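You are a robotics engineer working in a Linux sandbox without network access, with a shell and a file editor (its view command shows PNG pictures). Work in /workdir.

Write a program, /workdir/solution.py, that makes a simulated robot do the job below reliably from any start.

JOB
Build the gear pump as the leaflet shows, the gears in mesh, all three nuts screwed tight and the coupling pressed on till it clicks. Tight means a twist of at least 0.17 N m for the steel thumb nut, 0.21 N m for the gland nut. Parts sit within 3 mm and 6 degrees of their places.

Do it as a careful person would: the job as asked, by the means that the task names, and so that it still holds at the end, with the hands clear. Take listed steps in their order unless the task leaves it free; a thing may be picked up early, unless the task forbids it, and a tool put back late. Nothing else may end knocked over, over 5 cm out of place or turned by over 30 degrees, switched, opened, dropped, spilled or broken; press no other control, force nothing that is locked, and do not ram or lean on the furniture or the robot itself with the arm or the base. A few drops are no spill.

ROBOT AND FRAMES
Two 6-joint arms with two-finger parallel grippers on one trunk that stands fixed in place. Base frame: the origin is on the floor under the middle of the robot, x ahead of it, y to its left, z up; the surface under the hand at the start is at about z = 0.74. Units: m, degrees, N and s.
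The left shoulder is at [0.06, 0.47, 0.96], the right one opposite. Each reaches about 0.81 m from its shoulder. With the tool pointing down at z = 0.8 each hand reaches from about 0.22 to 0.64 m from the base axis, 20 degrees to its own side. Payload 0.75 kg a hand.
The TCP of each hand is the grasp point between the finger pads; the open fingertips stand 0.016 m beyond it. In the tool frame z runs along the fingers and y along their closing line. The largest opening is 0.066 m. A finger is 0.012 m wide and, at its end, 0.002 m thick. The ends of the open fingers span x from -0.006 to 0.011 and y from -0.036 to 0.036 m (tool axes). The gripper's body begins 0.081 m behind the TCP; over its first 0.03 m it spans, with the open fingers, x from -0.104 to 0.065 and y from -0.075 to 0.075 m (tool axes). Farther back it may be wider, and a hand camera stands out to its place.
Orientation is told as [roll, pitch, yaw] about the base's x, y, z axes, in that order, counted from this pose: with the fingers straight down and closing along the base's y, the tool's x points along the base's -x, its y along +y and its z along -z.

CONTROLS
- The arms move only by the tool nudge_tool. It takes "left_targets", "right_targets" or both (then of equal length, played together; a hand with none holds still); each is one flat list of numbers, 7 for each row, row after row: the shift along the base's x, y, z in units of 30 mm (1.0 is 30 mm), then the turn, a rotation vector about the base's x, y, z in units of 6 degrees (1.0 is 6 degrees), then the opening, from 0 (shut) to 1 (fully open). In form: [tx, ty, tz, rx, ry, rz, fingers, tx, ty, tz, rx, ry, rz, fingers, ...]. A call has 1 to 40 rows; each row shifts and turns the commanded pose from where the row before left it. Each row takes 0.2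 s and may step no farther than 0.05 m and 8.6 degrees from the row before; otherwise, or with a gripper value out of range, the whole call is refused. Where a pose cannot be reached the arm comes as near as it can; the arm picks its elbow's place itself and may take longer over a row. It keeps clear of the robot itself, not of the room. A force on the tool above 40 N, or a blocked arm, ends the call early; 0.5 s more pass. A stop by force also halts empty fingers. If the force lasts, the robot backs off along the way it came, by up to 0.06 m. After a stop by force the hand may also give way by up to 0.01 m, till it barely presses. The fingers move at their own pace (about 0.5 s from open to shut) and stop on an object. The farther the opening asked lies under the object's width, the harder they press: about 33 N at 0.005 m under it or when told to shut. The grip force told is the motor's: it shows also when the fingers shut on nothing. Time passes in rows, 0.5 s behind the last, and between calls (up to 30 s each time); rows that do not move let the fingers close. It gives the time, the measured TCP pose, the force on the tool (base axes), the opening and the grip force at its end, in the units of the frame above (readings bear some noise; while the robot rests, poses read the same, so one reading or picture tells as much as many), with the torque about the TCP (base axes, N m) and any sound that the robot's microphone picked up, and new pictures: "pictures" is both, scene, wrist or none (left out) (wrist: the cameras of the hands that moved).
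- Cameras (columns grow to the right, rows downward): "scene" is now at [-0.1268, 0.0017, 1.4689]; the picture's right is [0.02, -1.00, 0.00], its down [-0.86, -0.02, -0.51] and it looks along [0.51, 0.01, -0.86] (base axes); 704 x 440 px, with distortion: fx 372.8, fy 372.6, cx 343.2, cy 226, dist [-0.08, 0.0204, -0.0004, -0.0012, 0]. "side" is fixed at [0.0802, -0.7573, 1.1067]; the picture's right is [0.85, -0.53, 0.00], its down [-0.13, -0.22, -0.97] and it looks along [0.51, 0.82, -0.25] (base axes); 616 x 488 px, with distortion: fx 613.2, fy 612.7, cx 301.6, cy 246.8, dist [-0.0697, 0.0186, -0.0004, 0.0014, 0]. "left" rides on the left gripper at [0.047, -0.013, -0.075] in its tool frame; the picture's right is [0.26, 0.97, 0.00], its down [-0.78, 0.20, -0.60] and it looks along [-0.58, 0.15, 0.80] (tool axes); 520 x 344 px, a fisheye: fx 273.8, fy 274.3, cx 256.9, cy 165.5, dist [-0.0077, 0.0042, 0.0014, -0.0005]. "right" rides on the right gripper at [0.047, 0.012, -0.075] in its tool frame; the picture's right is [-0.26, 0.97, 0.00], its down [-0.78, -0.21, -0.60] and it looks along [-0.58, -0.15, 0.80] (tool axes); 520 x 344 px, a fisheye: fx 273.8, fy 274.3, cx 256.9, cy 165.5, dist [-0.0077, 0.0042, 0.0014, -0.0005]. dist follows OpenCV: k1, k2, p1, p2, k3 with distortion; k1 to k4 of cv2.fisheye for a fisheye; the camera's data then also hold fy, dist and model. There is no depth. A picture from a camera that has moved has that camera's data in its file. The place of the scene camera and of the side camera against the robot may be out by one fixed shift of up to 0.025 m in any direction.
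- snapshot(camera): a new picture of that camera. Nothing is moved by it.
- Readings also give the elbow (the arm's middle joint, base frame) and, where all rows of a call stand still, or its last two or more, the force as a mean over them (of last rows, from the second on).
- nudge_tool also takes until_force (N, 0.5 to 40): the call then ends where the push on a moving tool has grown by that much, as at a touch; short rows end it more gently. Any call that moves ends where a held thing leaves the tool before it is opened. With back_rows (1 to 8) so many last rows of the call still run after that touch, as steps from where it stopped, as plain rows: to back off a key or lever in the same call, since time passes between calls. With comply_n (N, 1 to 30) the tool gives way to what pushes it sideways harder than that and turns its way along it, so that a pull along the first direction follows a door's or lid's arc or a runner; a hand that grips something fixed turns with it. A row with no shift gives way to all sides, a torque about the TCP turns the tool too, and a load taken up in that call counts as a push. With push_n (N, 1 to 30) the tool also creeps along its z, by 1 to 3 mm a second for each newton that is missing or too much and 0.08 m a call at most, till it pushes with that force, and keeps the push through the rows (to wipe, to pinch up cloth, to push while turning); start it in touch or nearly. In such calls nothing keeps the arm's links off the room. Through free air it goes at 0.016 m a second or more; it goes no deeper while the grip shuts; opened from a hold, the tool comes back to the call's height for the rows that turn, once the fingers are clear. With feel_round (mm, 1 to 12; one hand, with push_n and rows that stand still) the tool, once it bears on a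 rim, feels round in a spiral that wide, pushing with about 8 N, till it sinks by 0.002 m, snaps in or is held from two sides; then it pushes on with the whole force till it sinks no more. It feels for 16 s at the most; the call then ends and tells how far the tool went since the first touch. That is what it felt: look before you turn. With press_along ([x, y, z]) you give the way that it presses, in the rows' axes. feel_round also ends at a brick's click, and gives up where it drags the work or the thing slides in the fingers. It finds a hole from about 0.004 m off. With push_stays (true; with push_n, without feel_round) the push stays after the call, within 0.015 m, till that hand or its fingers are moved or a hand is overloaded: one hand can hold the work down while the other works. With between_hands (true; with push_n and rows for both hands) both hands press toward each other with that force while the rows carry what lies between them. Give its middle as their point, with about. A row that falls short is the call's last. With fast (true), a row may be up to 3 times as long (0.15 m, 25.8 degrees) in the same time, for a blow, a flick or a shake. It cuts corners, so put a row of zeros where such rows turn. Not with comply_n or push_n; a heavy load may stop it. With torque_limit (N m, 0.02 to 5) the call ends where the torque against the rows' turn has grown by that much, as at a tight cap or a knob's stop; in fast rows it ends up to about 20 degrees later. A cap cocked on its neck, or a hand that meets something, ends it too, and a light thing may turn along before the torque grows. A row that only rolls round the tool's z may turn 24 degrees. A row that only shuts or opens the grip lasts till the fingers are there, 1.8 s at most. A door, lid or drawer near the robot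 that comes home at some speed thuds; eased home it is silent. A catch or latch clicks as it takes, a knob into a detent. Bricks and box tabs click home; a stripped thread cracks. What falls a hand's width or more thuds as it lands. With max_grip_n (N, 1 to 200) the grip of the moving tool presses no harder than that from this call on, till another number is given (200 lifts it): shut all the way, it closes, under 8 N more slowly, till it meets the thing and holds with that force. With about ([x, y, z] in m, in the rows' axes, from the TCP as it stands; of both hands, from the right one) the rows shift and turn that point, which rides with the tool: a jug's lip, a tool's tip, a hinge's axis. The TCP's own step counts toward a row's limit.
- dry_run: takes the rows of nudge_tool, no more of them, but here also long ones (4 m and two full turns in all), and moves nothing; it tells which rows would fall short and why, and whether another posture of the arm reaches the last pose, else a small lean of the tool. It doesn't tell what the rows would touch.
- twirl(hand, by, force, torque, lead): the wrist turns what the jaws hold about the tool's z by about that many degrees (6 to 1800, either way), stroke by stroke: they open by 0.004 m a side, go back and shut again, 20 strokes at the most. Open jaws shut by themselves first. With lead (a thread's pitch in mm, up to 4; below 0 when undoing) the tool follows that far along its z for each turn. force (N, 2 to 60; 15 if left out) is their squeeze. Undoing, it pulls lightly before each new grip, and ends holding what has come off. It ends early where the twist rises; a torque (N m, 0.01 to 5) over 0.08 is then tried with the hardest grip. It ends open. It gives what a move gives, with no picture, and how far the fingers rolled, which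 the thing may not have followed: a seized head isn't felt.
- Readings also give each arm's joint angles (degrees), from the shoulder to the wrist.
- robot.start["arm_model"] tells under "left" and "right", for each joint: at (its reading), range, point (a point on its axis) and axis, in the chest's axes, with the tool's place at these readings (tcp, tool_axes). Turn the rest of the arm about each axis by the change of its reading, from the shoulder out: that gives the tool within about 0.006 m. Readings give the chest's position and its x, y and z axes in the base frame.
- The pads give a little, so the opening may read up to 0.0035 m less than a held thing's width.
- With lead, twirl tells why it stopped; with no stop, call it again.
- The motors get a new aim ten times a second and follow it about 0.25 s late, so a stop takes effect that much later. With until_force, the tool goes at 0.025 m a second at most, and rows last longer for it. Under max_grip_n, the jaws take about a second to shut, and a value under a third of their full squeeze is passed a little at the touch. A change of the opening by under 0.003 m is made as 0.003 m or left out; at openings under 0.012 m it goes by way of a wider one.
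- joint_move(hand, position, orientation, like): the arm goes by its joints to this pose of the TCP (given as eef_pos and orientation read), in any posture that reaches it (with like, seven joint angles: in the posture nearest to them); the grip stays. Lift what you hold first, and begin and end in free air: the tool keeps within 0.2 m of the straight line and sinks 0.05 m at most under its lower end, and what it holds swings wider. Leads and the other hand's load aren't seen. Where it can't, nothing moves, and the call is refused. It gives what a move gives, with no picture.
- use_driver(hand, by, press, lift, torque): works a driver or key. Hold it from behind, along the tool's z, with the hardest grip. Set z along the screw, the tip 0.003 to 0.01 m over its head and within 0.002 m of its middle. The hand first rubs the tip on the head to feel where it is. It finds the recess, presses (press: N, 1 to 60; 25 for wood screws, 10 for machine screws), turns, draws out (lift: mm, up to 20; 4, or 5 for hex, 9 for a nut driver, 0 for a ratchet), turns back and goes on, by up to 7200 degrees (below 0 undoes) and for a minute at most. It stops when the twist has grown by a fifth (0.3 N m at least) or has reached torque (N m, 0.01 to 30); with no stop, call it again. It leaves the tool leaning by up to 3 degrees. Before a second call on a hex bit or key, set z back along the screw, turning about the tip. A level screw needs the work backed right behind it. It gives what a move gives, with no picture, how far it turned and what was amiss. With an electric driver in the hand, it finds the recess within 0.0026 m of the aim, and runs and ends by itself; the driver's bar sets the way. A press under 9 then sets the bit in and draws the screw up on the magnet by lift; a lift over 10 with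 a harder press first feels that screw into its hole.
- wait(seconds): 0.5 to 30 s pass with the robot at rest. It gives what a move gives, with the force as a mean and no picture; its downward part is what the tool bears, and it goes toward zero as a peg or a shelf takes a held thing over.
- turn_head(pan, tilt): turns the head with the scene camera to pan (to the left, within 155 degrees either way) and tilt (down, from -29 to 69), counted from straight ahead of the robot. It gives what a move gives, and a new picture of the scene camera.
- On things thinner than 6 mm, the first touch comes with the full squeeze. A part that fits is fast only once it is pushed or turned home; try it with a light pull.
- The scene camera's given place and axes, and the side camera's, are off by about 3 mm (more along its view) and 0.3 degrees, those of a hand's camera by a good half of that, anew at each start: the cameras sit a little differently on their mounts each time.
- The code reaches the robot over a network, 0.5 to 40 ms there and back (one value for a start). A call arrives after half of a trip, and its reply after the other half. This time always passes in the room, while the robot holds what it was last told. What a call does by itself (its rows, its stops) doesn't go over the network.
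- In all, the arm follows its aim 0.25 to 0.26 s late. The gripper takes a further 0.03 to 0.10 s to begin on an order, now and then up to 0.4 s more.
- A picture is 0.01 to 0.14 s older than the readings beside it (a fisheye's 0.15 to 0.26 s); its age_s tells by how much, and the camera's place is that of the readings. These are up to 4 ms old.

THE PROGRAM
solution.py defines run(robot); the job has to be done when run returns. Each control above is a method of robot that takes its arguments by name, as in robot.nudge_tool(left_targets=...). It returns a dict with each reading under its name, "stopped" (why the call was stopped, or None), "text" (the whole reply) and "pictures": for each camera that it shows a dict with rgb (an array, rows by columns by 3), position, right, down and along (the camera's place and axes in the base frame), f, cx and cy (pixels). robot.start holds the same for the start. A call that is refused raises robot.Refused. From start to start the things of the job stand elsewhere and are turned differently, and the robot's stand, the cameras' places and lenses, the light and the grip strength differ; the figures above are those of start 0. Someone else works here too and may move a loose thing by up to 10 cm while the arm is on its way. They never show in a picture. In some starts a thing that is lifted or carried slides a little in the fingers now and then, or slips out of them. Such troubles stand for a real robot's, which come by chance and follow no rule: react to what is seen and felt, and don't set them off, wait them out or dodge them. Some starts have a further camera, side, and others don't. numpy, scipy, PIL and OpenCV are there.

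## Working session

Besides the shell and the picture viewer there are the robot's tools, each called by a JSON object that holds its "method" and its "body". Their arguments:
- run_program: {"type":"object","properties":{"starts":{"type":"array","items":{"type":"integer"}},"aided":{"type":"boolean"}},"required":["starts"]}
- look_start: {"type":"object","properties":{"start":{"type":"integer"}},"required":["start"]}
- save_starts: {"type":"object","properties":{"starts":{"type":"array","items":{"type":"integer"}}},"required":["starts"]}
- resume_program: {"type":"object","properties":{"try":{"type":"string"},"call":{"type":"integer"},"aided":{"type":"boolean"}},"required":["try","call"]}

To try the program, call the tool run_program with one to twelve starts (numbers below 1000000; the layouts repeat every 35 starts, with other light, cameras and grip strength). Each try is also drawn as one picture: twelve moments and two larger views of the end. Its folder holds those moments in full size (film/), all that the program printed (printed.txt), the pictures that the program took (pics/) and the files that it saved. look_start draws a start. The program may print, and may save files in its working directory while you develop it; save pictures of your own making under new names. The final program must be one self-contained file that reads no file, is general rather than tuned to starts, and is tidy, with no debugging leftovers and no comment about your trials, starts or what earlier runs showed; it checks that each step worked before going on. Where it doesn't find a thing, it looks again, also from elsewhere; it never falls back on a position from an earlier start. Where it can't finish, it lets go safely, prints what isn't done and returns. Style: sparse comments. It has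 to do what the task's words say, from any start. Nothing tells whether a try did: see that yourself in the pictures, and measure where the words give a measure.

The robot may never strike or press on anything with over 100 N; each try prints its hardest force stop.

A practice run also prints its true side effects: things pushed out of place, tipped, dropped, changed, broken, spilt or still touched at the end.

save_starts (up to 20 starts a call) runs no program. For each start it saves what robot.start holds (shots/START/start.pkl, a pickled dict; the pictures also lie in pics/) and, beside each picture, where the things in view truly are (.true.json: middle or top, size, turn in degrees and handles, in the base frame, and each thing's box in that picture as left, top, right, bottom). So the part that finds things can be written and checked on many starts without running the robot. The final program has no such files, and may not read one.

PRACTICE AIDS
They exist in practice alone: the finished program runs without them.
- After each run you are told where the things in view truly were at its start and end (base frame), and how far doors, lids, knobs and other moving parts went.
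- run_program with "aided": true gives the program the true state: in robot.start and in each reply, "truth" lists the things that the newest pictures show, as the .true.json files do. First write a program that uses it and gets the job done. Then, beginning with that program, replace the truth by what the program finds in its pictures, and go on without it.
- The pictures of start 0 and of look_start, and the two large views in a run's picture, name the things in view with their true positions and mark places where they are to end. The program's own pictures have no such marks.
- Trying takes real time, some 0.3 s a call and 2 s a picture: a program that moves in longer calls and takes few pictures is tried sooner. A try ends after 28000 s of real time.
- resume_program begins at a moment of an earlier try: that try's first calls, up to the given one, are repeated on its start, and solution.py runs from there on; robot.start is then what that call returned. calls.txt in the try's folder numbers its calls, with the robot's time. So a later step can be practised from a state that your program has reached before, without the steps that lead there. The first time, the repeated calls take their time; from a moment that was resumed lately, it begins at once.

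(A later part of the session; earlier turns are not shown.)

```bash
cd /workdir; cat src/a_geom.py src/b_vision.py src/c_models.py
```

```text
"""Builds the gear pump with two soft arms, steering each hand by its own camera."""
import cv2
import numpy as np
from scipy import ndimage
from scipy.spatial import ConvexHull
from scipy.spatial.transform import Rotation

MM = 1e-3
DEG = np.pi / 180
DOWN = np.diag([-1.0, 1.0, -1.0])
UP = np.array([0.0, 0.0, 1.0])


# ---------------------------------------------------------------- geometry

def rot(vector):
    return cv2.Rodrigues(np.asarray(vector, float))[0]


def rotvec(matrix):
    return Rotation.from_matrix(matrix).as_rotvec()


def frame(p=(0, 0, 0), R=np.eye(3)):
    T = np.eye(4)
    T[:3, :3], T[:3, 3] = R, p
    return T


def inv(T):
    return frame(-T[:3, :3].T @ T[:3, 3], T[:3, :3].T)


def apply(T, points):
    return np.asarray(points) @ T[:3, :3].T + T[:3, 3]


def step(v):
    return frame(v[:3], rot(v[3:]))


def unstep(T):
    return np.r_[T[:3, 3], rotvec(T[:3, :3])]


def adjoint(T):
    """Carries a small step in frame T over to T's parent frame."""
    R = T[:3, :3]
    return np.block([[R, np.cross(T[:3, 3], R.T).T], [np.zeros((3, 3)), R]])


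def upright(p, yaw=0.0):
    return frame(p, rot(UP * yaw))


def shifted(T, d):
    return frame(T[:3, 3] + d, T[:3, :3])


def yaw_of(T):
    return np.arctan2(T[1, 0] - T[0, 1], T[0, 0] + T[1, 1])


def tilt_of(T):
    return np.arccos(np.clip(T[2, 2], -1, 1))


def wrap(angle, period=2 * np.pi):
    return (angle + period / 2) % period - period / 2


def unit(v):
    return v / (np.linalg.norm(v, axis=-1, keepdims=True) + 1e-12)


def spread(*sigma):
    """Covariance of a pose from its sigmas: three in mm, three in degrees."""
    return np.diag((np.array(sigma, float) * np.repeat([MM, DEG], 3)) ** 2)


def leaning(p, heading, lean):
    """Tool pose with level jaws, its fingers leaning from straight down toward heading."""
    return frame(p, rot(UP * heading) @ rot([0, -lean, 0]) @ DOWN)


# ---------------------------------------------------------------- pictures

class View:
    """One picture with its lens model."""

    def __init__(self, picture):
        self.rgb = np.asarray(picture["rgb"], np.float32)
        self.focal = np.array([picture["f"], picture.get("fy", picture["f"])])
        self.centre = np.array([picture["cx"], picture["cy"]])
        self.dist = np.r_[np.asarray(picture.get("dist", []), float), np.zeros(5)]
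        self.fisheye = picture.get("model") == "fisheye"
        u, _, v = np.linalg.svd(np.array([picture[k] for k in ("right", "down", "along")], float).T)
        self.pose = frame(picture["position"], u @ v)
        self.free = np.zeros(self.rgb.shape[:2], np.uint8)
        self.free[3:-3, 3:-3] = 1
        soft = np.sqrt(cv2.GaussianBlur(self.rgb, (0, 0), 0.7) + 8)
        soft *= 10 / np.percentile(soft, 75, axis=(0, 1))
        self.dx = cv2.Scharr(soft.astype(np.float32), -1, 1, 0) / 32
        self.dy = cv2.Scharr(soft.astype(np.float32), -1, 0, 1) / 32
        self.noise = float(np.median(np.abs(self.dx))) * 1.5 + 0.005

    def project(self, X):
        d = self.dist
        if self.fisheye:
            r = np.hypot(X[..., 0], X[..., 1]) + 1e-12
            a = np.arctan2(r, X[..., 2])
            xy = X[..., :2] * (a * np.polyval([*d[3::-1], 1], a * a) / r)[..., None]
        else:
            xy = X[..., :2] / np.maximum(X[..., 2:], 1e-3)
            xy = xy + self._radial(xy)
        return xy * self.focal + self.centre

    def _radial(self, xy):
        d, x, y = self.dist, xy[..., 0], xy[..., 1]
        r2 = np.minimum(x * x + y * y, 3.0)
        k = r2 * (d[0] + r2 * (d[1] + r2 * d[4]))
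        return np.stack([x * k + 2 * d[2] * x * y + d[3] * (r2 + 2 * x * x),
                         y * k + 2 * d[3] * x * y + d[2] * (r2 + 2 * y * y)], -1)

    def rays(self, uv):
        bent = (np.asarray(uv, float) - self.centre) / self.focal
        if self.fisheye:
            r = np.linalg.norm(bent, axis=-1, keepdims=True) + 1e-12
            a = r
            for _ in range(5):
                a = r / np.polyval([*self.dist[3::-1], 1], a * a)
            return np.concatenate([bent / r * np.sin(a), np.cos(a)], -1)
        xy = bent
        for _ in range(10):
            xy = bent - self._radial(xy)
        return unit(np.concatenate([xy, np.ones_like(xy[..., :1])], -1))

    def pixels(self, points):
        return self.project(apply(inv(self.pose), points))

    def on_level(self, uv, z):
        ray = self.rays(uv) @ self.pose[:3, :3].T
        return self.pose[:3, 3] + ray * (z - self.pose[2, 3]) / np.minimum(ray[..., 2:], -1e-3)

    def sample(self, image, uv, mode=cv2.INTER_LINEAR):
        uv = np.asarray(uv, np.float32)
        flat = uv.reshape(-1, uv.shape[-2], 2) if uv.ndim > 2 else uv[None]
        out = cv2.remap(image, flat[..., 0], flat[..., 1], mode)
        return out.reshape(uv.shape[:-1] + image.shape[2:])

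    def is_free(self, uv):
        return self.sample(self.free, uv, cv2.INTER_NEAREST) > 0

    def cover(self, X, margin=3):
        """Marks the picture of the convex hull of X (camera axes) as hidden."""
        i, j = np.triu_indices(len(X), 1)
        t = np.linspace(0, 1, 7)[:, None, None]
        X = (X[i] * t + X[j] * (1 - t)).reshape(-1, 3)
        hull = cv2.convexHull(np.round(self.project(X[X[:, 2] > 0])).astype(np.int32))
        cv2.fillConvexPoly(self.free, hull, 0)
        cv2.polylines(self.free, [hull], True, 0, 2 * margin)

    def contrast(self, uv, normal, sign):
        """Edge strength across normal; sign says whether the far side is brighter (0: either)."""
        g = (self.sample(self.dx, uv, cv2.INTER_CUBIC) * normal[..., :1]
             + self.sample(self.dy, uv, cv2.INTER_CUBIC) * normal[..., 1:])
        return np.where(g.sum(-1) * sign < 0, 0, np.linalg.norm(g, axis=-1)) * self.is_free(uv)


# ---------------------------------------------------------------- shapes and their fit

def circle(x, y, r, n=40):
    a = np.arange(n) * 2 * np.pi / n
    return np.stack([x + r * np.cos(a), y + r * np.sin(a)], 1)


class Shape:
    """Edges and convex blocks of a thing, given in mm; outlines run anticlockwise."""

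    def __init__(self):
        self.edges = np.zeros((0, 8))
        self.blocks = []
        self.cloud = np.zeros((0, 3))

    def line(self, points, sign=0, weight=1.0, closed=True, gap=1.0):
        points = np.asarray(points, float)
        if closed:
            points = np.vstack([points, points[:1]])
        along = np.r_[0, np.cumsum(np.linalg.norm(np.diff(points, axis=0), axis=1))]
        n = max(3, int(along[-1] / gap))
        s = (np.arange(n) + 0.5) * along[-1] / n
        k = np.searchsorted(along, s) - 1
        tangent = unit(points[k + 1] - points[k])
        at = points[k] + tangent * (s - along[k])[:, None]
        self.edges = np.vstack([self.edges, np.c_[at * MM, tangent, np.full(n, sign), np.full(n, weight)]])
        return self

    def rim(self, outline, z, sign=0, weight=1.0):
        return self.line(np.c_[outline, np.full(len(outline), z)], sign, weight)

    def block(self, outline, z0, z1, top=1.0, foot=1.0, side=1.0):
        for z, weight in ((z1, top), (z0, foot)):
            if weight:
                self.rim(outline, z, weight=weight)
        outline = outline * MM
        run = np.roll(outline, -1, 0) - outline
        normal = unit(np.c_[run[:, 1], -run[:, 0]])
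        planes = np.vstack([np.c_[normal, np.zeros(len(run)), (normal * outline).sum(1)],
                            [0, 0, 1, z1 * MM], [0, 0, -1, -z0 * MM]])
        self.blocks.append((outline, planes, z0 * MM, z1 * MM, side))
        grid = np.mgrid[tuple(slice(a, b, 4 * MM) for a, b in zip(outline.min(0), outline.max(0)))].reshape(2, -1).T
        top = grid[(grid @ normal.T < planes[:-2, 3]).all(1)]
        wall = np.vstack([p + np.outer(np.arange(0, 1, min(1, 3 * MM / np.linalg.norm(d))), d) for p, d in zip(outline, run)])
        wall = wall[::max(1, int(2 * MM * len(wall) / np.linalg.norm(run, axis=1).sum()))]
        self.cloud = np.vstack([self.cloud, np.c_[top, np.full(len(top), z1 * MM)]]
                               + [np.c_[wall, np.full(len(wall), z * MM)] for z in np.arange(z1, z0, -4.0)])
        return self

    def outline_from(self, eye):
        """All edges, with the blocks' upright silhouettes as they are seen from eye."""
        rows = [self.edges]
        for outline, planes, z0, z1, side in self.blocks:
            facing = planes[:-2, :3] @ eye > planes[:-2, 3]
            for k in np.nonzero(facing != np.roll(facing, 1))[0] if side else ():
                z = np.arange(z0 + MM, z1 - 0.9 * MM, MM)
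                rows.append(np.array([[*outline[k], h, 0, 0, 1, 0, side] for h in z]).reshape(-1, 8))
        return np.vstack(rows)

    def hides(self, eye, points):
        hidden = np.zeros(len(points), bool)
        for _, planes, *_ in self.blocks:
            start = planes[:, :3] @ eye - planes[:, 3] + 0.15 * MM
            rate = (points - eye) @ planes[:, :3].T
            t = -start / np.where(np.abs(rate) < 1e-12, 1e-12, rate)
            enter = np.where(rate < 0, t, 0).max(1)
            hidden |= enter < np.minimum(np.where(rate >= 0, t, 1).min(1), 1)
        return hidden


class Outline:
    """The visible edge points of some placed shapes, in the frame that is being fitted."""

    def __init__(self, view, T, things, screens=(), spacing=2.5):
        eye = inv(T)[:3, 3]
        rows = []
        for shape, place in things:
            e = shape.outline_from(apply(inv(place), eye))
            rows.append(np.c_[apply(place, e[:, :3]), e[:, 3:6] @ place[:3, :3].T, e[:, 6:]])
        e = np.vstack(rows)
        X = apply(T, e[:, :3])
        uv = view.project(X)
        run = view.project(apply(T, e[:, :3] + e[:, 3:6] * MM)) - uv
        length = np.linalg.norm(run, axis=1)
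        keep = view.is_free(uv) & (X[:, 2] > 0.01)
        keep &= np.diff(np.floor(np.cumsum(np.minimum(length / spacing, 1))), prepend=0) > 0
        for shape, place in [*things, *screens]:
            k = np.nonzero(keep)[0]
            keep[k] = ~shape.hides(apply(inv(place), eye), apply(inv(place), e[k, :3]))
        self.points, self.sign, self.weight = e[keep, :3], e[keep, 6], e[keep, 7]
        self.uv, self.tangent = uv[keep], unit(run[keep])
        self.normal = np.c_[-self.tangent[:, 1], self.tangent[:, 0]]

    def __len__(self):
        return len(self.points)

    def slopes(self, view, T):
        """Picture motion of each point for a small step of the frame."""
        moved = [view.project(apply(T @ step(d), self.points)) for d in np.eye(6) * 1e-5]
        return (np.stack(moved, -1) - self.uv[..., None]) / 1e-5

    def match(self, view, reach):
        """Offset along the normal to the likeliest edge within reach pixels, and its quality."""
        s = np.arange(-reach - 1, reach + 1.01, 0.5)
        uv = self.uv[:, None] + s[:, None] * self.normal[:, None]
        g = np.mean([view.contrast(uv + t * self.tangent[:, None], self.normal[:, None], self.sign[:, None])
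                     for t in (-1.0, 0.0, 1.0)], 0)
        a, b, c = g[:, :-2], g[:, 1:-1], g[:, 2:]
        quality = b * b / (b * b + (5 * view.noise) ** 2) * ((b > a) & (b >= c) & (np.minimum(a, c) > 0))
        k = (quality * b ** 0.3 * np.exp(-(s[1:-1] / reach) ** 2)).argmax(1)
        i = np.arange(len(k))
        a, b, c = a[i, k], b[i, k], c[i, k]
        return s[1:-1][k] + 0.25 * (a - c) / np.minimum(a - 2 * b + c, -1e-9), quality[i, k]

    def shifts(self, view, reach, count):
        """The picture shifts at which the outline lies best on edges."""
        s = np.arange(-reach, reach + 0.1, 1.0)
        grid = np.stack(np.meshgrid(s, s), -1).reshape(-1, 2)
        k = np.unique(np.linspace(0, len(self) - 1, 250).astype(int))
        g = view.contrast(self.uv[k, None] + grid, self.normal[k, None], self.sign[k, None])
        score = (self.weight[k] @ (g / (g + 8 * view.noise))).reshape(len(s), len(s))
        score = cv2.GaussianBlur(score, (0, 0), 0.8)
        peaks = np.nonzero((score == ndimage.maximum_filter(score, 5)).ravel())[0]
        return grid[peaks[np.argsort(-score.ravel()[peaks])[:count]]]


class Fit:
    """A fitted pose; info is what the picture tells of it, support the share of edges found."""

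    def __init__(self, pose, info=np.zeros((6, 6)), support=0.0, count=0.0, strain=0.0):
        self.pose, self.info, self.support, self.count, self.strain = pose, info, support, count, strain


def fit(view, guess, cov, things, screens=(), search=0, tries=3, reach=4.0):
    """Fits the pose (world axes) of placed shapes; cov is the doubt about guess in its own axes."""
    T0 = inv(view.pose) @ guess
    prior = np.linalg.inv(cov + np.eye(6) * 1e-12)

    def outline(T):
        back = inv(view.pose @ T)
        return Outline(view, T, things, [(shape, back @ place) for shape, place in screens])

    def settle(T):
        for r in (reach, reach, (reach + 2) / 2, 2.0, 1.5, 1.5):
            o = outline(T)
            if len(o) < 8:
                return Fit(guess)
            offset, quality = o.match(view, r)
            J = np.einsum("ni,nij->nj", o.normal, o.slopes(view, T))
            off, d = unstep(inv(T0) @ T), np.zeros(6)
            for width in (r, r / 2, r / 3, r / 3):
                w = o.weight * quality / (1 + ((offset - J @ d) / width) ** 2) ** 2
                info = (J.T * w) @ J / 0.8 ** 2
                d = np.linalg.solve(info + prior, (J.T * w) @ offset / 0.8 ** 2 - prior @ off)
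            T = T @ step(d)
        found = (o.weight * quality) @ (np.abs(offset - J @ d) < 0.8)
        return Fit(view.pose @ T, info, found / o.weight.sum(), found, (off + d) @ prior @ (off + d))

    starts = [T0]
    o = outline(T0)
    if search and len(o) >= 8:
        J = o.slopes(view, T0).reshape(-1, 6)
        gain = np.linalg.solve(J.T @ J * 10 / len(o) + prior, J.T * 10 / len(o))
        starts += [T0 @ step(gain @ np.tile(s, len(o))) for s in o.shifts(view, search, tries)]
    return max((settle(T) for T in starts), key=lambda f: f.count * f.support - 0.5 * f.strain)



# ---------------------------------------------------------------- the things, in mm

def rectangle(x0, x1, y0, y1):
    return np.array([[x0, y0], [x1, y0], [x1, y1], [x0, y1]], float)


def lozenge(extra=0.0):
    half, flat, end, radius = 28 + extra, 26.95, 54.0, 13 + extra
    d = np.array([half, flat - end])
    a = np.arctan2(d[1], d[0]) + np.arccos(radius / np.linalg.norm(d))
    t = np.linspace(a, np.pi - a, 14)
    side = np.vstack([[half, flat], np.c_[radius * np.cos(t), end + radius * np.sin(t)], [-half, flat]])
    return np.vstack([side, -side])


BORE, DOWEL, STUD = (0.0, 12.5), (14.0, 36.0), (0.0, 54.0)
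BODY_TOP, STUD_TOP, CASE_TOP, COVER_TOP = 42.0, 78.6, 58.0, 68.0
HERE = np.eye(4)


def jig_shape():
    s = Shape().block(rectangle(-51.64, 51.64, -91.59, 91.59), 1.2, 10.9, top=0.6)
    s.rim(rectangle(-48.71, -37.99, 16.28, 67.36), 10.9, -1, 0.5)
    s.block(lozenge(0.14), 10.9, BODY_TOP, foot=0, side=0.3).block(rectangle(-52, 52, -8, 8), 17, 33, 0, 0, 0)
    for b in (-1, 1):
        for a in (-1, 1):
            s.rim(circle(a * 40, b * 80, 5.11), 15.3, -1, 0.5)
        s.rim(circle(0, b * BORE[1], 7.86), BODY_TOP, 1, 1.5)
        s.rim(circle(DOWEL[0], b * DOWEL[1], 3.56), BODY_TOP, 1, 1.5)
        s.block(circle(0, b * STUD[1], 3, 24), BODY_TOP, STUD_TOP, top=0.3, foot=0, side=0.3)
    return s


def plate_shape(height):
    s = Shape().block(lozenge(), 0, height, foot=0.5, side=0.3)
    for b in (-1, 1):
        s.rim(circle(0, b * STUD[1], 3.25), height, 1, 2).rim(circle(DOWEL[0], b * DOWEL[1], 4.0), height, 1, 2)
    return s


def case_shape():
    s, a = plate_shape(16), np.linspace(-0.45, np.pi + 0.45, 30)
    for b in (-1, 1):
        s.line(np.c_[b * 15.35 * np.cos(a), b * (BORE[1] + 15.35 * np.sin(a)), np.full(30, 16)], 0, 0.7, False)
    return s


def cover_shape():
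    s = plate_shape(9.8).block(circle(0, -BORE[1], 7.5), 9.8, 18.9, foot=0.2, side=0.2)
    return s.block(circle(0, BORE[1], 11.0), 9.8, 23.2, foot=0.2, side=0.2).rim(circle(0, BORE[1], 7.85), 23.2, 1, 0.7)


def gear_shape(length):
    s = Shape().block(circle(0, 0, 9.4, 10), 11, 26, 0, 0, 0)
    for k in range(10):
        tooth = np.array([[9.4, -1.8], [12, -1.7], [14.9, -0.3], [14.9, 0.3], [12, 1.7], [9.4, 1.8]])
        tooth = tooth @ rot(UP * k * np.pi / 5)[:2, :2].T
        s.block(tooth, 11, 26, 0, 0, 0.7)
        for z in (11, 26):
            s.line(np.c_[tooth, np.full(6, z)], 0, 0.7, False)
    s.block(circle(0, 0, 4, 24), 1, 11, 0, 0.5, 0.5)
    return s.block(circle(0, 0, 4, 24), 26, length - 1, 0, 0, 0.5).rim(circle(0, 0, 2.85), length, 0, 0.5)


JIG, CASE, COVER, DRIVE, IDLER = jig_shape(), case_shape(), cover_shape(), gear_shape(82), gear_shape(43.5)
RACK = Shape().block(rectangle(-20.2, 20.2, -105.5, 105.5), 0, 15.2, foot=0.3, side=0.3)
BUSH = Shape().block(circle(0, 0, 7.66), 0.7, 14).rim(circle(0, 0, 4.1), 14, 1, 0.7)
SEAL = Shape().block(circle(0, 0, 7.26), 0.5, 14).rim(circle(0, 0, 4.1), 14, 1, 0.7)
PIN = Shape().block(circle(0, 0, 3.9, 24), 1, 36, 0, 0.5, 1).rim(circle(0, 0, 2.6), 37, 0, 0.5)
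NUT = Shape().block(circle(0, 0, 11), 10, 19.6, 0, 0.4, 0.3).block(circle(0, 0, 7.5), 0, 10, 0, 0.4, 0.3)
NUT.rim(circle(0, 0, 10.45), 20).rim(circle(0, 0, 3.1), 19.7, 1, 1.5)
GLAND = Shape().block(circle(0, 0, 14.9), 0, 19.5, top=0).rim(circle(0, 0, 14.54), 20).rim(circle(0, 0, 4.5), 19.6, 1)
COUPLING = Shape().block(circle(0, 0, 12.2), 0, 24)
COUPLING.rim(circle(0, 0, 12.2), 14.47, -1, 0.5).rim(circle(0, 0, 12.2), 12.25, 1, 0.5)

FINGER_EDGES = [[(8.72, 2.28, 15.92), (16.08, 17.07, -20), 0.12, 0.9], [(-0.94, 0, 15.78), (8.57, 0.09, 15.83), 0.2, 0.8],
                [(-13.59, 3.4, -20), (-0.93, 0, 15.78), 0.0, 0.9]]
FINGER_HULLS = [np.array([[8.7, 0, 16], [8.7, 2.3, 16], [-0.9, 0, 16], [-0.9, 2.3, 16],
                          [22, 29, -48], [22, 5, -48], [-28, 7, -60], [-28, 30, -60]]),
                np.array([[x, y, z] for y in (5, 33)
                          for x, z in ((20, -43), (27, -45), (31, -52), (29, -60), (25, -72), (-24, -72), (-28, -55))])]


def finger_shape(width):
    s = Shape()
    for side in (-1, 1):
        for a, b, t0, t1 in FINGER_EDGES:
            ends = np.array([np.add(a, t * np.subtract(b, a)) for t in (t0, t1)])
            s.line(((ends + [0, width / MM / 2, 0]) * [1, side, 1])[::side], -1, closed=False, gap=0.5)
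    return s


def finger_hulls(width):
    return [(hull * MM + [0, width / 2, 0]) * [1, side, 1] for hull in FINGER_HULLS for side in (-1, 1)]


def box(xs, ys, zs):
    return np.array([[x, y, z] for x in xs for y in ys for z in zs]) * MM


HAND_HULLS = [box((-104, 65), (-75, 75), (-81, -150)), box((35, 60), (-25, 25), (-65, -90))]
TIP = np.array([8.7, 0.0, 16.0]) * MM
```

```bash
cd /workdir; cat src/d_chain.py src/e_arm.py
```

```text
# ---------------------------------------------------------------- kinematics

class Chain:
    """An arm's six joints, with the errors between its read and its true pose as a Kalman state."""

    JOINTS = [0, 1, 3, 4, 5, 6]
    ERRORS = np.r_[np.array([1.0, 1.2, 1.2, 3, 3, 3.5]) * DEG, 0.4 * DEG, 0.4 * DEG,
                   [12 * MM] * 3, 0.4 * DEG, 0.4 * DEG, 1.0 * DEG, [0.7 * MM] * 3, [0.15 * DEG] * 3]

    def __init__(self, start, side):
        model = start["arm_model"][side]
        chest = frame(start["chest position"], np.array(start["chest axes"]).T)
        self.zero = np.array(model["at"])[self.JOINTS] * DEG
        self.limits = np.array(model["range"])[self.JOINTS] * DEG
        self.points = apply(chest, np.array(model["point"])[self.JOINTS])
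        self.axes = unit(np.array(model["axis"])[self.JOINTS] @ chest[:3, :3].T)
        u, _, v = np.linalg.svd(np.array(model["tool_axes"]).T)
        self.tool = chest @ frame(model["tcp"], u @ v)
        self.shoulder = self.points[1]
        self.error = np.zeros(len(self.ERRORS))
        self.cov = np.diag(self.ERRORS ** 2)

    def links(self, q):
        """The tool's pose as the motors read it, and each joint's axis and place."""
        R, p, axes, points = np.eye(3), np.zeros(3), np.zeros((6, 3)), np.zeros((6, 3))
        for j, angle in enumerate(q - self.zero):
            axes[j], points[j] = R @ self.axes[j], R @ self.points[j] + p
            R = R @ rot(self.axes[j] * angle)
            p = points[j] - R @ self.points[j]
        return frame(p, R) @ self.tool, axes, points

    def read(self, q):
        return self.links(q)[0]

    def forward(self, q):
        """The read pose and its Jacobian."""
        T, axes, points = self.links(q)
        return T, np.vstack([np.cross(axes, T[:3, 3] - points).T, axes.T])

    def load(self, q):
        """The arm's weight about each joint, as a lever in metres."""
        T, axes, points = self.links(q)
        masses = [(0.75, points[2], 2), (1.1, apply(T, [0, 0, -0.2]), 3), (1.0, apply(T, [0, 0, -0.12]), 5)]
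        return sum(m * np.cross(axes, at - points)[:, 2] * (np.arange(6) < n) for m, at, n in masses)

    def true(self, q, error=None):
        e = self.error if error is None else error
        lever = self.forward(q)[1][2, 1:3] / 0.5
        T = self.read(q + e[:6] + np.r_[0, e[6:8] * lever, 0, 0, 0])
        return frame(self.shoulder) @ step(e[8:14]) @ frame(-self.shoulder) @ T @ step(e[14:])

    def solve(self, goal, q, pose=None, damping=1e-7):
        """Joint angles near q that give the goal, or None."""
        q = np.array(q, float)
        for _ in range(40):
            T, J = self.forward(q)
            T = pose(q) if pose else T
            miss = np.r_[goal[:3, 3] - T[:3, 3], rotvec(goal[:3, :3] @ T[:3, :3].T)]
            if np.abs(miss).max() < (2e-5 if pose else 1e-7):
                return q
            d = np.linalg.solve(J.T @ J + damping * np.eye(6), J.T @ miss)
            q += d * min(1, 0.4 / np.abs(d).max())
        return q if np.abs(miss).max() < 1e-3 else None

    def angles(self, reply, side):
        """Joint angles that agree best with both rounded readings, of the joints and of the tool."""
        q = np.array(reply[side + "_joint angles"])[self.JOINTS] * DEG
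        R = Rotation.from_euler("xyz", reply[side + "_orientation"], degrees=True).as_matrix() @ DOWN
        T, J = self.forward(q)
        weight = np.repeat([0.04 * DEG / (0.05 * MM), 1], 3)
        miss = np.r_[reply[side + "_eef_pos"] - T[:3, 3], rotvec(R @ T[:3, :3].T)] * weight
        return q + np.linalg.lstsq(np.vstack([J * weight[:, None], np.eye(6)]), np.r_[miss, np.zeros(6)], rcond=None)[0]

    def stretch(self, pose):
        """Distance from the shoulder to the wrist."""
        return np.linalg.norm(apply(pose, [0, 0, -0.2]) - self.shoulder)

    def posture(self, goal):
        """The joint angles for a true pose, with the wrist bent the usual way, or None."""
        toward = apply(goal, [0, 0, -0.2]) - self.shoulder
        seed = np.r_[np.arctan2(toward[1], toward[0]) * self.axes[0, 2], 0.6, 1.3, 0.1, 0.6, 0.0]
        q = self.solve(goal, seed, self.true)
        if q is not None and wrap(q[4]) < 0:
            q = self.solve(goal, np.r_[q[:3], q[3] + np.pi, -q[4], q[5] + np.pi], self.true)
        return None if q is None else wrap(q)

    def doubt(self, q, place):
        """How a place seen from the hand moves with each error, and its covariance."""
        back, seen = inv(place), inv(self.true(q)) @ place
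        H = np.transpose([unstep(back @ self.true(q, self.error + d) @ seen) for d in np.eye(len(self.error)) * 1e-5]) / 1e-5
        return H, H @ self.cov @ H.T

    def learn(self, q, place, found):
        """Corrects the errors by a fit of something whose place is known."""
        self.cov[14:, 14:] += spread(0.1, 0.1, 0.1, 0.03, 0.03, 0.03)
        seen, before = inv(self.true(q)) @ found.pose, self.error
        for _ in range(2):
            H, cov = self.doubt(q, place)
            miss = unstep(inv(place) @ self.true(q) @ seen) - H @ (self.error - before)
            cov += spread(0.15, 0.15, 0.15, 0.1, 0.1, 0.05)
            gain = self.cov @ H.T @ np.linalg.solve(np.eye(6) + found.info @ cov, found.info)
            self.error = before - gain @ miss
        self.cov = self.cov - gain @ H @ self.cov
        self.cov = (self.cov + self.cov.T) / 2


# ---------------------------------------------------------------- the arms

class Trouble(Exception):
    """A step didn't work."""


class Arm:
    """Moves one soft arm to true poses: each joint is led by as much as weight and friction hold it back."""

    OPEN = 0.066
    DROOP = np.array([0, 1.0, 0.73, 7.4, 3.7, 0]) * DEG
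    PLAY = np.array([0.11, 0.21, 0.3, 0.1, 0.15, 0.1]) * DEG
    PLAY_BY_LOAD = np.array([0, 0.51, 0, 0, 0, 0]) * DEG

    def __init__(self, robot, side):
        self.robot, self.side = robot, side
        self.chain = Chain(robot.start, side)
        self.trim = np.zeros(12)
        self.trim_cov = np.diag(np.array([0.02, 0.08, 0.08, 0.06, 0.06, 0.03, 0.03, 0.1, 0.08, 0.05, 0.05, 0.05]) * DEG) ** 2
        self.opening = self.OPEN
        self.note(robot.start)
        self.aim, self.lost = self.q + self.band(self.q)[0], True
        picture = robot.start["pictures"][side]
        self.lens = inv(self.chain.read(self.q)) @ View(picture).pose
        self.lens_doubt = spread(1.2, 1.2, 2, 0.12, 0.12, 0.12)
        self.find_lens(picture)

    def note(self, reply):
        self.reply = reply
        self.q = self.chain.angles(reply, self.side)
        self.pose = self.chain.true(self.q)
        self.width = reply[self.side + "_grip_width"]
        self.squeeze = reply[self.side + "_grasp_force"]
        self.force = np.array(reply.get(self.side + "_mean force", reply[self.side + "_wrist_force"]))

    def find_lens(self, picture):
        """Finds how the camera sits on the hand from the edges of the fingers."""
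        view, A = View(picture), adjoint(self.lens)
        view.pose = self.lens
        found = fit(view, HERE, A @ self.lens_doubt @ A.T, [(finger_shape(self.width), HERE)], search=12, reach=5)
        if found.support > 0.7:
            self.lens = inv(found.pose) @ self.lens
            self.lens_doubt = np.linalg.inv(np.linalg.inv(self.lens_doubt) + A.T @ found.info @ A)

    def look(self):
        self.drive([], still=1, pictures="wrist")
        view = View(self.reply["pictures"][self.side])
        view.pose = self.pose @ self.lens
        for hull in finger_hulls(self.width):
            view.cover(apply(inv(self.lens), hull))
        return view

    def band(self, q):
        """Middle and half width of the range of leads within which each joint stays put."""
        load = self.chain.load(q)
        return self.DROOP * load + self.trim[:6], self.PLAY + self.PLAY_BY_LOAD * np.abs(load) + self.trim[6:]

    def learn_band(self, ways):
        k = np.nonzero(ways)[0]
        middle, half = self.band(self.q)
        back = np.linalg.pinv(self.chain.forward(self.q)[1])[k]
        noise = back @ spread(0.6, 0.6, 0.6, 0.23, 0.23, 0.23) @ back.T + np.eye(len(k)) * (0.06 * DEG) ** 2
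        H = np.c_[np.eye(6), np.diag(ways)][k]
        self.trim_cov[:6, :6] += np.eye(6) * (0.015 * DEG) ** 2
        miss, cov = (self.aim - self.q - middle - half * ways)[k], H @ self.trim_cov @ H.T + noise
        if len(k) and miss @ np.linalg.solve(cov, miss) < 25:
            gain = self.trim_cov @ H.T @ np.linalg.inv(cov)
            self.trim += gain @ miss
            self.trim_cov -= gain @ H @ self.trim_cov

    def drive(self, aims, still=0, **options):
        """Sends commanded joint angles as rows; says why the call was stopped, if it was."""
        rows, last = [], self.chain.read(self.aim)
        for aim in aims:
            T = self.chain.read(aim)
            row = np.r_[(T[:3, 3] - last[:3, 3]) / 0.03, rotvec(T[:3, :3] @ last[:3, :3].T) / (6 * DEG)]
            n = int(max(np.linalg.norm(row[:3]) / 1.6, np.linalg.norm(row[3:]) / 1.4)) + 1
            rows += [row / n] * n
            last, self.aim = T, aim
        rows += [np.zeros(6)] * still
        for k in range(0, len(rows), 40):
            flat = [round(float(v), 5) for row in rows[k:k + 40] for v in (*row, self.opening / self.OPEN)]
            self.note(self.robot.nudge_tool(**{self.side + "_targets": flat}, **options))
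            if self.reply["stopped"] or "is now the" in self.reply["text"]:
                self.aim, self.lost = self.q.copy(), True
                return self.reply["stopped"] or "out of reach"
        return None

    def track(self, path, free=True, **options):
        """Follows a path of joint angles, taking up each joint's friction ahead of its motion."""
        at, aims, least = self.q, [], 0.06 * DEG
        ways = np.zeros(6)
        for k, q in enumerate(path):
            ahead = path[min(k + 2, len(path) - 1)] - at
            ways = np.where(np.abs(ahead) > least, np.sign(ahead), ways)
            middle, half = self.band(q)
            if k == 0 and np.abs(self.q + middle + half * ways - self.aim).max() > 0.5 * DEG:
                aims.append(self.q + middle + 0.8 * half * ways)
            aims.append(q + middle + half * ways)
            at = q
        before = self.q
        stopped = self.drive(aims, **options)
        if free and not stopped:
            self.learn_band(ways * (ways * (self.q - before) > 0.1 * DEG))
        return stopped

    def follow(self, poses, **options):
        path = [self.q]
        for pose in poses:
            path.append(self.chain.solve(pose, path[-1], self.chain.true))
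            if path[-1] is None:
                raise Trouble(f"the {self.side} arm can't reach a pose")
        return self.track(path[1:], **options)

    def line(self, goal, pace=0.015, **options):
        """A straight way, pace metres a row."""
        start = self.pose
        shift, turn = goal[:3, 3] - start[:3, 3], rotvec(goal[:3, :3] @ start[:3, :3].T)
        n = int(max(np.linalg.norm(shift) / pace, np.linalg.norm(turn) / (7 * DEG))) + 1
        return self.follow([frame(start[:3, 3] + shift * t, rot(turn * t) @ start[:3, :3])
                            for t in np.arange(1, n + 1) / n], **options)

    def slide(self, shift, pace=0.002, **options):
        """Shifts the commanded pose as it is."""
        n, start = int(np.linalg.norm(shift) / pace) + 1, self.chain.read(self.aim)
        aims = [self.aim]
        for k in range(n):
            aims.append(self.chain.solve(shifted(start, np.multiply(shift, (k + 1) / n)), aims[-1]))
        return self.drive(aims[1:], **options)

    def jump(self, q):
        """Goes by the joints; this also makes the commanded pose known again."""
        middle, half = self.band(q)
        self.aim = q + middle + half * np.sign(q - self.q) * (np.abs(q - self.q) > 0.1 * DEG)
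        T = self.chain.read(self.aim)
        self.note(self.robot.joint_move(
            hand=self.side, position=T[:3, 3].tolist(), like=np.insert(self.aim / DEG, 2, 0).tolist(),
            orientation=Rotation.from_matrix(T[:3, :3] @ DOWN).as_euler("xyz", degrees=True).tolist()))
        self.lost = bool(self.reply["stopped"])
        if self.lost:
            self.aim = self.q.copy()

    def grip(self, width, **options):
        self.opening = float(np.clip(width, 0, self.OPEN))
        self.drive([], still=1, **options)
```

```bash
cd /workdir; cat src/f_plan.py src/g_work.py tools/devhead.py exp8.py mk.sh
```

```text
# ---------------------------------------------------------------- where a hand may go

def pinch(point, heading, lean, ahead=2 * MM):
    """Tool pose whose lowest finger corners are level with point and a little short of it."""
    T = leaning(np.zeros(3), heading, lean)
    return shifted(T, point - apply(T, TIP) - ahead * np.array([np.cos(heading), np.sin(heading), 0]))


def viewpoint(arm, target, heading, lean, distance):
    """Tool pose whose camera sees target just ahead of the fingertips."""
    T, eye = leaning(np.zeros(3), heading, lean), arm.lens[:3, 3]
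    return shifted(T, target - apply(T, eye + unit(np.array([0.016, 0, 0.016]) - eye) * distance))


class Hand:
    """The hand's hulls at one opening, for telling how near it comes to things."""

    def __init__(self, width):
        hulls = finger_hulls(width) + HAND_HULLS
        self.margins = np.array([0, 0, 2, 2, 2, 2]) * MM
        self.planes = [np.unique(ConvexHull(hull).equations.round(6), axis=0) for hull in hulls]
        self.corners = np.vstack(hulls[2:])

    def clearance(self, pose, cloud, table):
        local = apply(inv(pose), cloud[np.linalg.norm(cloud - apply(pose, [0, 0, -0.06]), axis=1) < 0.16])
        gaps = [(local @ planes[:, :3].T + planes[:, 3]).max(1).min(initial=1.0) for planes in self.planes]
        return min((gaps - self.margins).min(), apply(pose, self.corners)[:, 2].min() - table - 4 * MM)


def strain(arm, pose):
    """How awkward a pose is for an arm: 0 is easy, infinite is not to be taken."""
    stretch = arm.chain.stretch(pose)
    if stretch > 0.61:
        return np.inf
    q = arm.chain.posture(pose)
    if q is None:
        return np.inf
    elbow, twist, bend, roll = q[2] / DEG, abs(q[3]) / DEG, q[4] / DEG, abs(q[5]) / DEG
    if elbow < 33 or elbow > 150 or twist > 125 or bend < 17 or bend > 115 or roll > 160:
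        return np.inf
    return max(0, 62 - elbow) ** 2 / 300 + max(0, 35 - bend) ** 2 / 150 + (twist / 90) ** 2


def best_heading(arm, place, lean, hand, cloud, table, headings=None):
    """The cost and heading of the best of the poses place(heading, lean)."""
    toward = place(0, lean)[:3, 3] - arm.chain.shoulder
    if headings is None:
        headings = np.arctan2(toward[1], toward[0]) + np.arange(-72, 73, 9) * DEG
    best = np.inf, None
    for heading in headings:
        pose = place(heading, lean)
        cost = strain(arm, pose)
        if cost < best[0]:
            gap = hand.clearance(pose, cloud, table) / MM
            cost += np.inf if gap < 1.5 else max(0, 7 - gap) ** 2 / 5
        if cost < best[0]:
            best = cost, heading
    return best


# ---------------------------------------------------------------- handling

class Thing:
    """Something on the table; width is what the jaws span, grip the fingertips' height over its foot."""

    def __init__(self, name, shape, pose=None, width=0.0, grip=0.0):
        self.name, self.shape, self.pose, self.width, self.grip = name, shape, pose, width * MM, grip * MM

    def grasp(self, pose, heading, lean):
        return pinch(apply(pose, [0, 0, self.grip]), heading, lean)


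class Bench:
    """Both arms and what is known of the things."""

    def __init__(self, robot):
        self.robot = robot
        self.left, self.right = Arm(robot, "left"), Arm(robot, "right")
        self.jig, self.things = None, []

    @property
    def table(self):
        return self.jig.pose[2, 3]

    def on_jig(self, x, y, z, yaw=0.0):
        return self.jig.pose @ upright(np.array([x, y, z]) * MM, yaw)

    def cloud(self, but=None):
        return np.vstack([apply(t.pose, t.shape.cloud) for t in self.things if t is not but and t.pose is not None])

    def screens(self, view, *but):
        eye = view.pose[:3, 3]
        return [(t.shape, t.pose) for t in self.things
                if t not in but and t.pose is not None and np.linalg.norm(t.pose[:3, 3] - eye) < 0.25]

    def travel(self, arm, goal, level=0.0):
        """Rises, crosses over everything and comes to rest at or above goal."""
        level = max(level, self.table + 0.15)

        def raised(pose):
            pose = shifted(pose, UP * max(0, level - pose[2, 3]))
            while arm.chain.stretch(pose) > 0.594:
                pose = shifted(pose, unit(arm.chain.shoulder - pose[:3, 3]) * [1, 1, 0] * 0.002)
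            return pose

        if arm.pose[2, 3] < level - 0.01:
            arm.line(raised(arm.pose), 0.025)
        if arm.lost:
            arm.jump(arm.chain.posture(shifted(raised(arm.pose), UP * 0.004)))
        start, end = arm.q, arm.chain.posture(raised(goal))
        way = [arm.chain.true(start + (end - start) * t) for t in np.linspace(0, 1, 6)]
        n = int(sum(max(np.linalg.norm(d[:3]) / 0.028, np.linalg.norm(d[3:]) / (6 * DEG))
                    for d in (unstep(inv(a) @ b) for a, b in zip(way, way[1:])))) + 2
        t = np.arange(1, n + 1) / n
        return arm.follow([raised(arm.chain.true(start + (end - start) * s)) for s in (t + 3 * t ** 2 - 2 * t ** 3) / 2])

    def park(self, arm):
        side = np.sign(arm.chain.shoulder[1])
        self.travel(arm, leaning([0.3, side * 0.42, 1.0], 0, 0))

    def see_jig(self, arm, view=None):
        """Corrects the arm's errors by a picture of the jig and of what sits on it."""
        view = view or arm.look()
        doubt = arm.chain.doubt(arm.q, self.jig.pose)[1]
        far = np.trace(doubt[:3, :3]) > (4 * MM) ** 2
        things, screens = [(JIG, HERE)], self.screens(view, self.jig)
        found = fit(view, self.jig.pose, 4 * doubt + spread(0.5, 0.5, 0.5, 0.2, 0.2, 0.2), things, screens,
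                    *((55, 8, 6) if far else (8, 2, 4)))
        found = fit(view, found.pose, spread(5, 5, 5, 2, 2, 2), things, screens, reach=3)
        debug('jig', view, self.jig.pose, found, things, screens)
        if found.support > 0.55:
            arm.chain.learn(arm.q, self.jig.pose, found)
            arm.pose = arm.chain.true(arm.q)
            view.pose = arm.pose @ arm.lens
        return found.support > 0.55

    def calibrate(self, arm):
        side = np.sign(arm.chain.shoulder[1])
        for heading, lean, distance in ((40, 8, 0.22), (10, 14, 0.2), (72, 20, 0.19), (42, -8, 0.2), (40, 30, 0.17)):
            goal = viewpoint(arm, self.on_jig(0, 0, 30)[:3, 3], -side * heading * DEG, lean * DEG, distance)
            self.travel(arm, goal, self.table + 0.14)
            self.see_jig(arm)

    def plan(self, arm, thing, seat, leans=(25, 30, 35, 40, 44), slack=7 * MM):
        """The lean and the two headings for taking a thing to seat."""
        cloud, best = self.cloud(thing), (np.inf, None)
        wide, narrow = Hand(thing.width + 10 * MM), Hand(thing.width + slack)
        for lean in np.array(leans) * DEG:
            put = best_heading(arm, lambda h, a: thing.grasp(seat, h, a), lean, narrow, cloud, self.table)
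            if put[0] < best[0]:
                take = best_heading(arm, lambda h, a: thing.grasp(thing.pose, h, a), lean, wide, cloud, self.table)
                best = min(best, (put[0] + 0.5 * take[0], (lean, take[1], put[1])), key=lambda b: b[0])
        return best[1]

    def spot(self, arm, thing, doubt, search):
        """Finds a standing thing anew in the hand's picture."""
        view = arm.look()
        things, screens = [(thing.shape, HERE)], self.screens(view, thing)
        found = fit(view, thing.pose, doubt, things, screens, search)
        debug(thing.name, view, thing.pose, found, things, screens)
        if found.support > 0.45:
            thing.pose = found.pose
        return found.support > 0.45

    def descend(self, arm, goal, point=np.zeros(3), gain=0.6, pace=0.002, **options):
        """Goes on down to goal's height, mending part of the sideways miss of a point on the tool."""
        miss = apply(goal, point) - apply(arm.pose, point)
        return arm.slide(miss * [gain, gain, 1], pace, **options)

    def take(self, arm, thing, heading, lean):
        def over(height):
            return shifted(thing.grasp(thing.pose, heading, lean), UP * height)

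        arm.opening = min(thing.width + 16 * MM, arm.OPEN)
        self.travel(arm, over(0))
        arm.line(shifted(over(0.045), -over(0)[:3, 2] * [0.02, 0.02, 0]), 0.02)
        self.spot(arm, thing, spread(4, 4, 0.7, 0.2, 0.2, 3), 22)
        arm.line(over(0.03))
        arm.line(over(0.016), 0.005)
        self.spot(arm, thing, spread(1, 1, 0.7, 0.2, 0.2, 1), 6)
        self.descend(arm, over(0), pace=0.004)
        self.spot(arm, thing, spread(0.6, 0.6, 0.7, 0.2, 0.2, 1), 0)
        arm.grip(0)
        held = inv(arm.pose) @ thing.pose
        report(arm, over(0), 'shut')
        return held


# ======== dev hooks
import pickle, os, sys
np.set_printoptions(precision=2, suppress=True, linewidth=200)
def show(v6): return np.asarray(v6) / np.repeat([MM, DEG], 3)
LOG = []
class Logged:
    def __init__(s, robot):
        s.r = robot; s.start = robot.start; s.Refused = robot.Refused; s.n = 0; s.last = robot.start; s.truth = {}
    def __getattr__(s, name):
        f = getattr(s.r, name)
        def call(**k):
            r = f(**k); s.n += 1; s.last = r
            LOG.append((name, k, {a: b for a, b in r.items() if a != 'pictures'}))
            extra = [l for l in r['text'].split('\n') if not l.startswith(('left_', 'right_', 'chest', 'head pan', 'time:', 'left joints', 'right joints', 'truth', 'stops so far'))]
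            if r.get('stopped') or (extra and name not in ('snapshot', 'turn_head')): print('   #', s.n, name, r.get('stopped'), '|', ' / '.join(extra)[:400])
            return r
        return call
def bright(v): return (255*(v.rgb/max(120,np.percentile(v.rgb,98))).clip(0,1)**.7).astype(np.uint8)
def draw(v,items,scale=2,crop=None,mask=True,text=''):
    im=bright(v)
    if mask: im[v.free==0]=(im[v.free==0]*[.8,.8,1]).astype(np.uint8)
    x0,y0,x1,y1=crop or (0,0,im.shape[1],im.shape[0])
    im=cv2.resize(im[y0:y1,x0:x1],None,fx=scale,fy=scale,interpolation=cv2.INTER_CUBIC)
    for it in items:
        pose,things=it[:2];screens=it[2] if len(it)>2 else ()
        T=inv(v.pose)@pose;o=Outline(v,T,things,[(s,inv(pose)@p) for s,p in screens])
        if not len(o):continue
        off,q=o.match(v,1.5)
        for u,a,b in zip(o.uv,off,q):
            c=(0,255,0) if abs(a)<.8 and b>.4 else (255,0,0)
            p=((u-[x0,y0])+.5)*scale-.5
            cv2.circle(im,(int(p[0]*16),int(p[1]*16)),int(8*max(1,scale*.5)),c,-1,cv2.LINE_AA,4)
    cv2.putText(im,text,(3,14),0,.5,(255,255,0),1,cv2.LINE_AA)
    return im
NPIC=[0]
def dump(v,items,text='',scale=2):
    NPIC[0]+=1;os.makedirs('dbg',exist_ok=True)
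    cv2.imwrite('dbg/%03d.jpg'%NPIC[0],draw(v,items,scale,text='%d %s'%(NPIC[0],text))[...,::-1],[1,88]);return NPIC[0]
def debug(name,view,guess,found,things,screens=()):
    print('   fit',name,show(unstep(inv(guess)@found.pose)),round(found.support,2),int(found.count),'pic',dump(view,[(found.pose,things,screens)],name))
def report(A,G,tag,pt=np.zeros(3)):
    e=(apply(A.pose,pt)-apply(G,pt))/MM;print(f'  {tag:8s} #{A.robot.n} t{A.reply["time"]:.0f}',e,rotvec(A.pose[:3,:3]@G[:3,:3].T)/DEG,'F',A.force.round(0),'w',round(A.width/MM,1),A.squeeze);return e
def truth(robot,name,near=None):
    T=[t for t in robot.last.get('truth',[]) if name in t['name']]
    if near is not None and T:T=[min(T,key=lambda t:np.linalg.norm(np.array(t['centre'])-near))]
    for t in T:print('   TRUE',t['name'],((np.array(t['centre'])-[.575,.03,.74])/MM).round(0),'yaw',t['yaw'],'tilt',t['tilt'],'z',((np.array(t['foot_top_z'])-.74)/MM).round(0))
KINDS={'carbon bush':(BUSH,15.3,5.5),'dowel pin':(PIN,7.8,25),'gear case':(CASE,26,5),'drive gear':(DRIVE,8,32),'idler gear':(IDLER,8,31),'pump cover':(COVER,22,12),
 'shaft seal':(SEAL,14.5,5.5),'steel thumb nut':(NUT,22,9),'gland nut':(GLAND,29.8,9),'shaft coupling':(COUPLING,24.4,10)}
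def aided_bench(robot):
    B=Bench(robot);B.jig=Thing('jig',JIG,JP);B.things=[B.jig,Thing('rack',RACK,upright([.585,.2845,.74]))]
    for t in robot.start['truth']:
        if t['name'] in KINDS:
            s,w,g=KINDS[t['name']];B.things.append(Thing(t['name'],s,upright([*t['centre'][:2],t['foot_top_z'][0]],(t['yaw']+90-(18 if t['name'] in('drive gear','idler gear') else 0))*DEG),w,g))
    B.get=lambda n:[t for t in B.things if n in t.name]
    return B
def save_state(B,name):
    r=B.robot;get=B.__dict__.pop('get',None);B.robot=B.left.robot=B.right.robot=None
    st=dict(n=r.n,bench={k:v for k,v in B.__dict__.items() if k not in('left','right','jig','things')},
      arms={a.side:({k:v for k,v in a.__dict__.items() if k not in('chain','reply')},a.chain.__dict__) for a in(B.left,B.right)},
      things=[{k:v for k,v in t.__dict__.items() if k!='shape'} for t in B.things])
    pickle.dump(st,open('state_%s.pkl'%name,'wb'));print('STATE',name,'call',r.n)
    B.robot=B.left.robot=B.right.robot=r;B.get=get
def load_state(robot,blob):
    import base64,zlib
    st=pickle.loads(zlib.decompress(base64.b64decode(blob)));B=Bench.__new__(Bench);B.__dict__.update(st['bench']);B.robot=robot;robot.n=st['n']
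    for side,(d,c) in st['arms'].items():
        a=Arm.__new__(Arm);a.__dict__.update(d);a.chain=Chain.__new__(Chain);a.chain.__dict__.update(c);a.robot=robot;a.note(robot.start);setattr(B,side,a)
    B.things=[]
    for d in st['things']:
        t=Thing.__new__(Thing);t.__dict__.update(d);t.shape={'jig':JIG,'rack':RACK,**{k:v[0] for k,v in KINDS.items()}}[t.name];B.things.append(t)
    B.jig=B.things[0];B.get=lambda n:[t for t in B.things if n in t.name]
    return B
JP=upright([.575,.03,.74])
def inhand(B,arm,th,held,v,cov=spread(1,1,1,2,2,.01)):
    g=arm.pose@held;things=[(th.shape,HERE)];sc=B.screens(v,th);f=fit(v,g,cov,things,sc,search=5);debug('held',v,g,f,things,sc);return inv(arm.pose)@f.pose
def run(robot):
    robot=Logged(robot);B=aided_bench(robot);L,R=B.left,B.right
    B.park(R);B.calibrate(L)
    for th,seat,rim,deep in[(B.get('bush')[0],(0,12.5),42,4),(B.get('bush')[1],(0,-12.5),42,4),(B.get('pin')[0],(14,-36),42,9),(B.get('pin')[1],(14,36),42,9)]:
        S=B.on_jig(*seat,rim);lean,h1,h2=B.plan(L,th,shifted(S,[0,0,-deep*MM+1.5*MM]));print(th.name,lean/DEG,h1/DEG,h2/DEG)
        held=B.take(L,th,h1,lean);truth(robot,th.name,th.pose[:3,3])
        L.line(shifted(L.pose,[0,0,.02]),.005);L.line(shifted(L.pose,[0,0,.03]),.015);inhand(B,L,th,held,L.look())
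        S=S@upright([0,0,0],h2-h1+yaw_of(th.pose));th.pose=None
        def over(z):return shifted(S,[0,0,z*MM])@inv(held)
        B.travel(L,over(45));L.line(over(25),.015);v=L.look();th.pose=L.pose@held;B.see_jig(L,v);inhand(B,L,th,held,v)
        L.line(over(10),.005);report(L,over(10),'10',held[:3,3])
        B.descend(L,over(3),held[:3,3]);report(L,over(3),'3',held[:3,3])
        v=L.look();th.pose=L.pose@held;B.see_jig(L,v);inhand(B,L,th,held,v);truth(robot,th.name,S[:3,3])
        for k in range(4):
            B.descend(L,over(-deep),held[:3,3]);e=report(L,over(-deep),'in',held[:3,3])
            v=L.look();th.pose=L.pose@held;inhand(B,L,th,held,v);truth(robot,th.name,S[:3,3])
            if e[2]<2:break
            L.line(over(10),.005);L.line(over(4),.003);report(L,over(4),'4',held[:3,3])
        L.grip(th.width+.007);dump(L.look(),[]);truth(robot,th.name,S[:3,3])
        L.line(shifted(L.pose,[0,0,.04]),.01);dump(L.look(),[]);truth(robot,th.name,S[:3,3])
        th.pose=B.on_jig(*seat,28 if 'bush' in th.name else 31)
    save_state(B,'pins')
#!/bin/sh
cat src/[a-y]_*.py tools/devhead.py "$@" > solution.py && python3 -m py_compile solution.py
```

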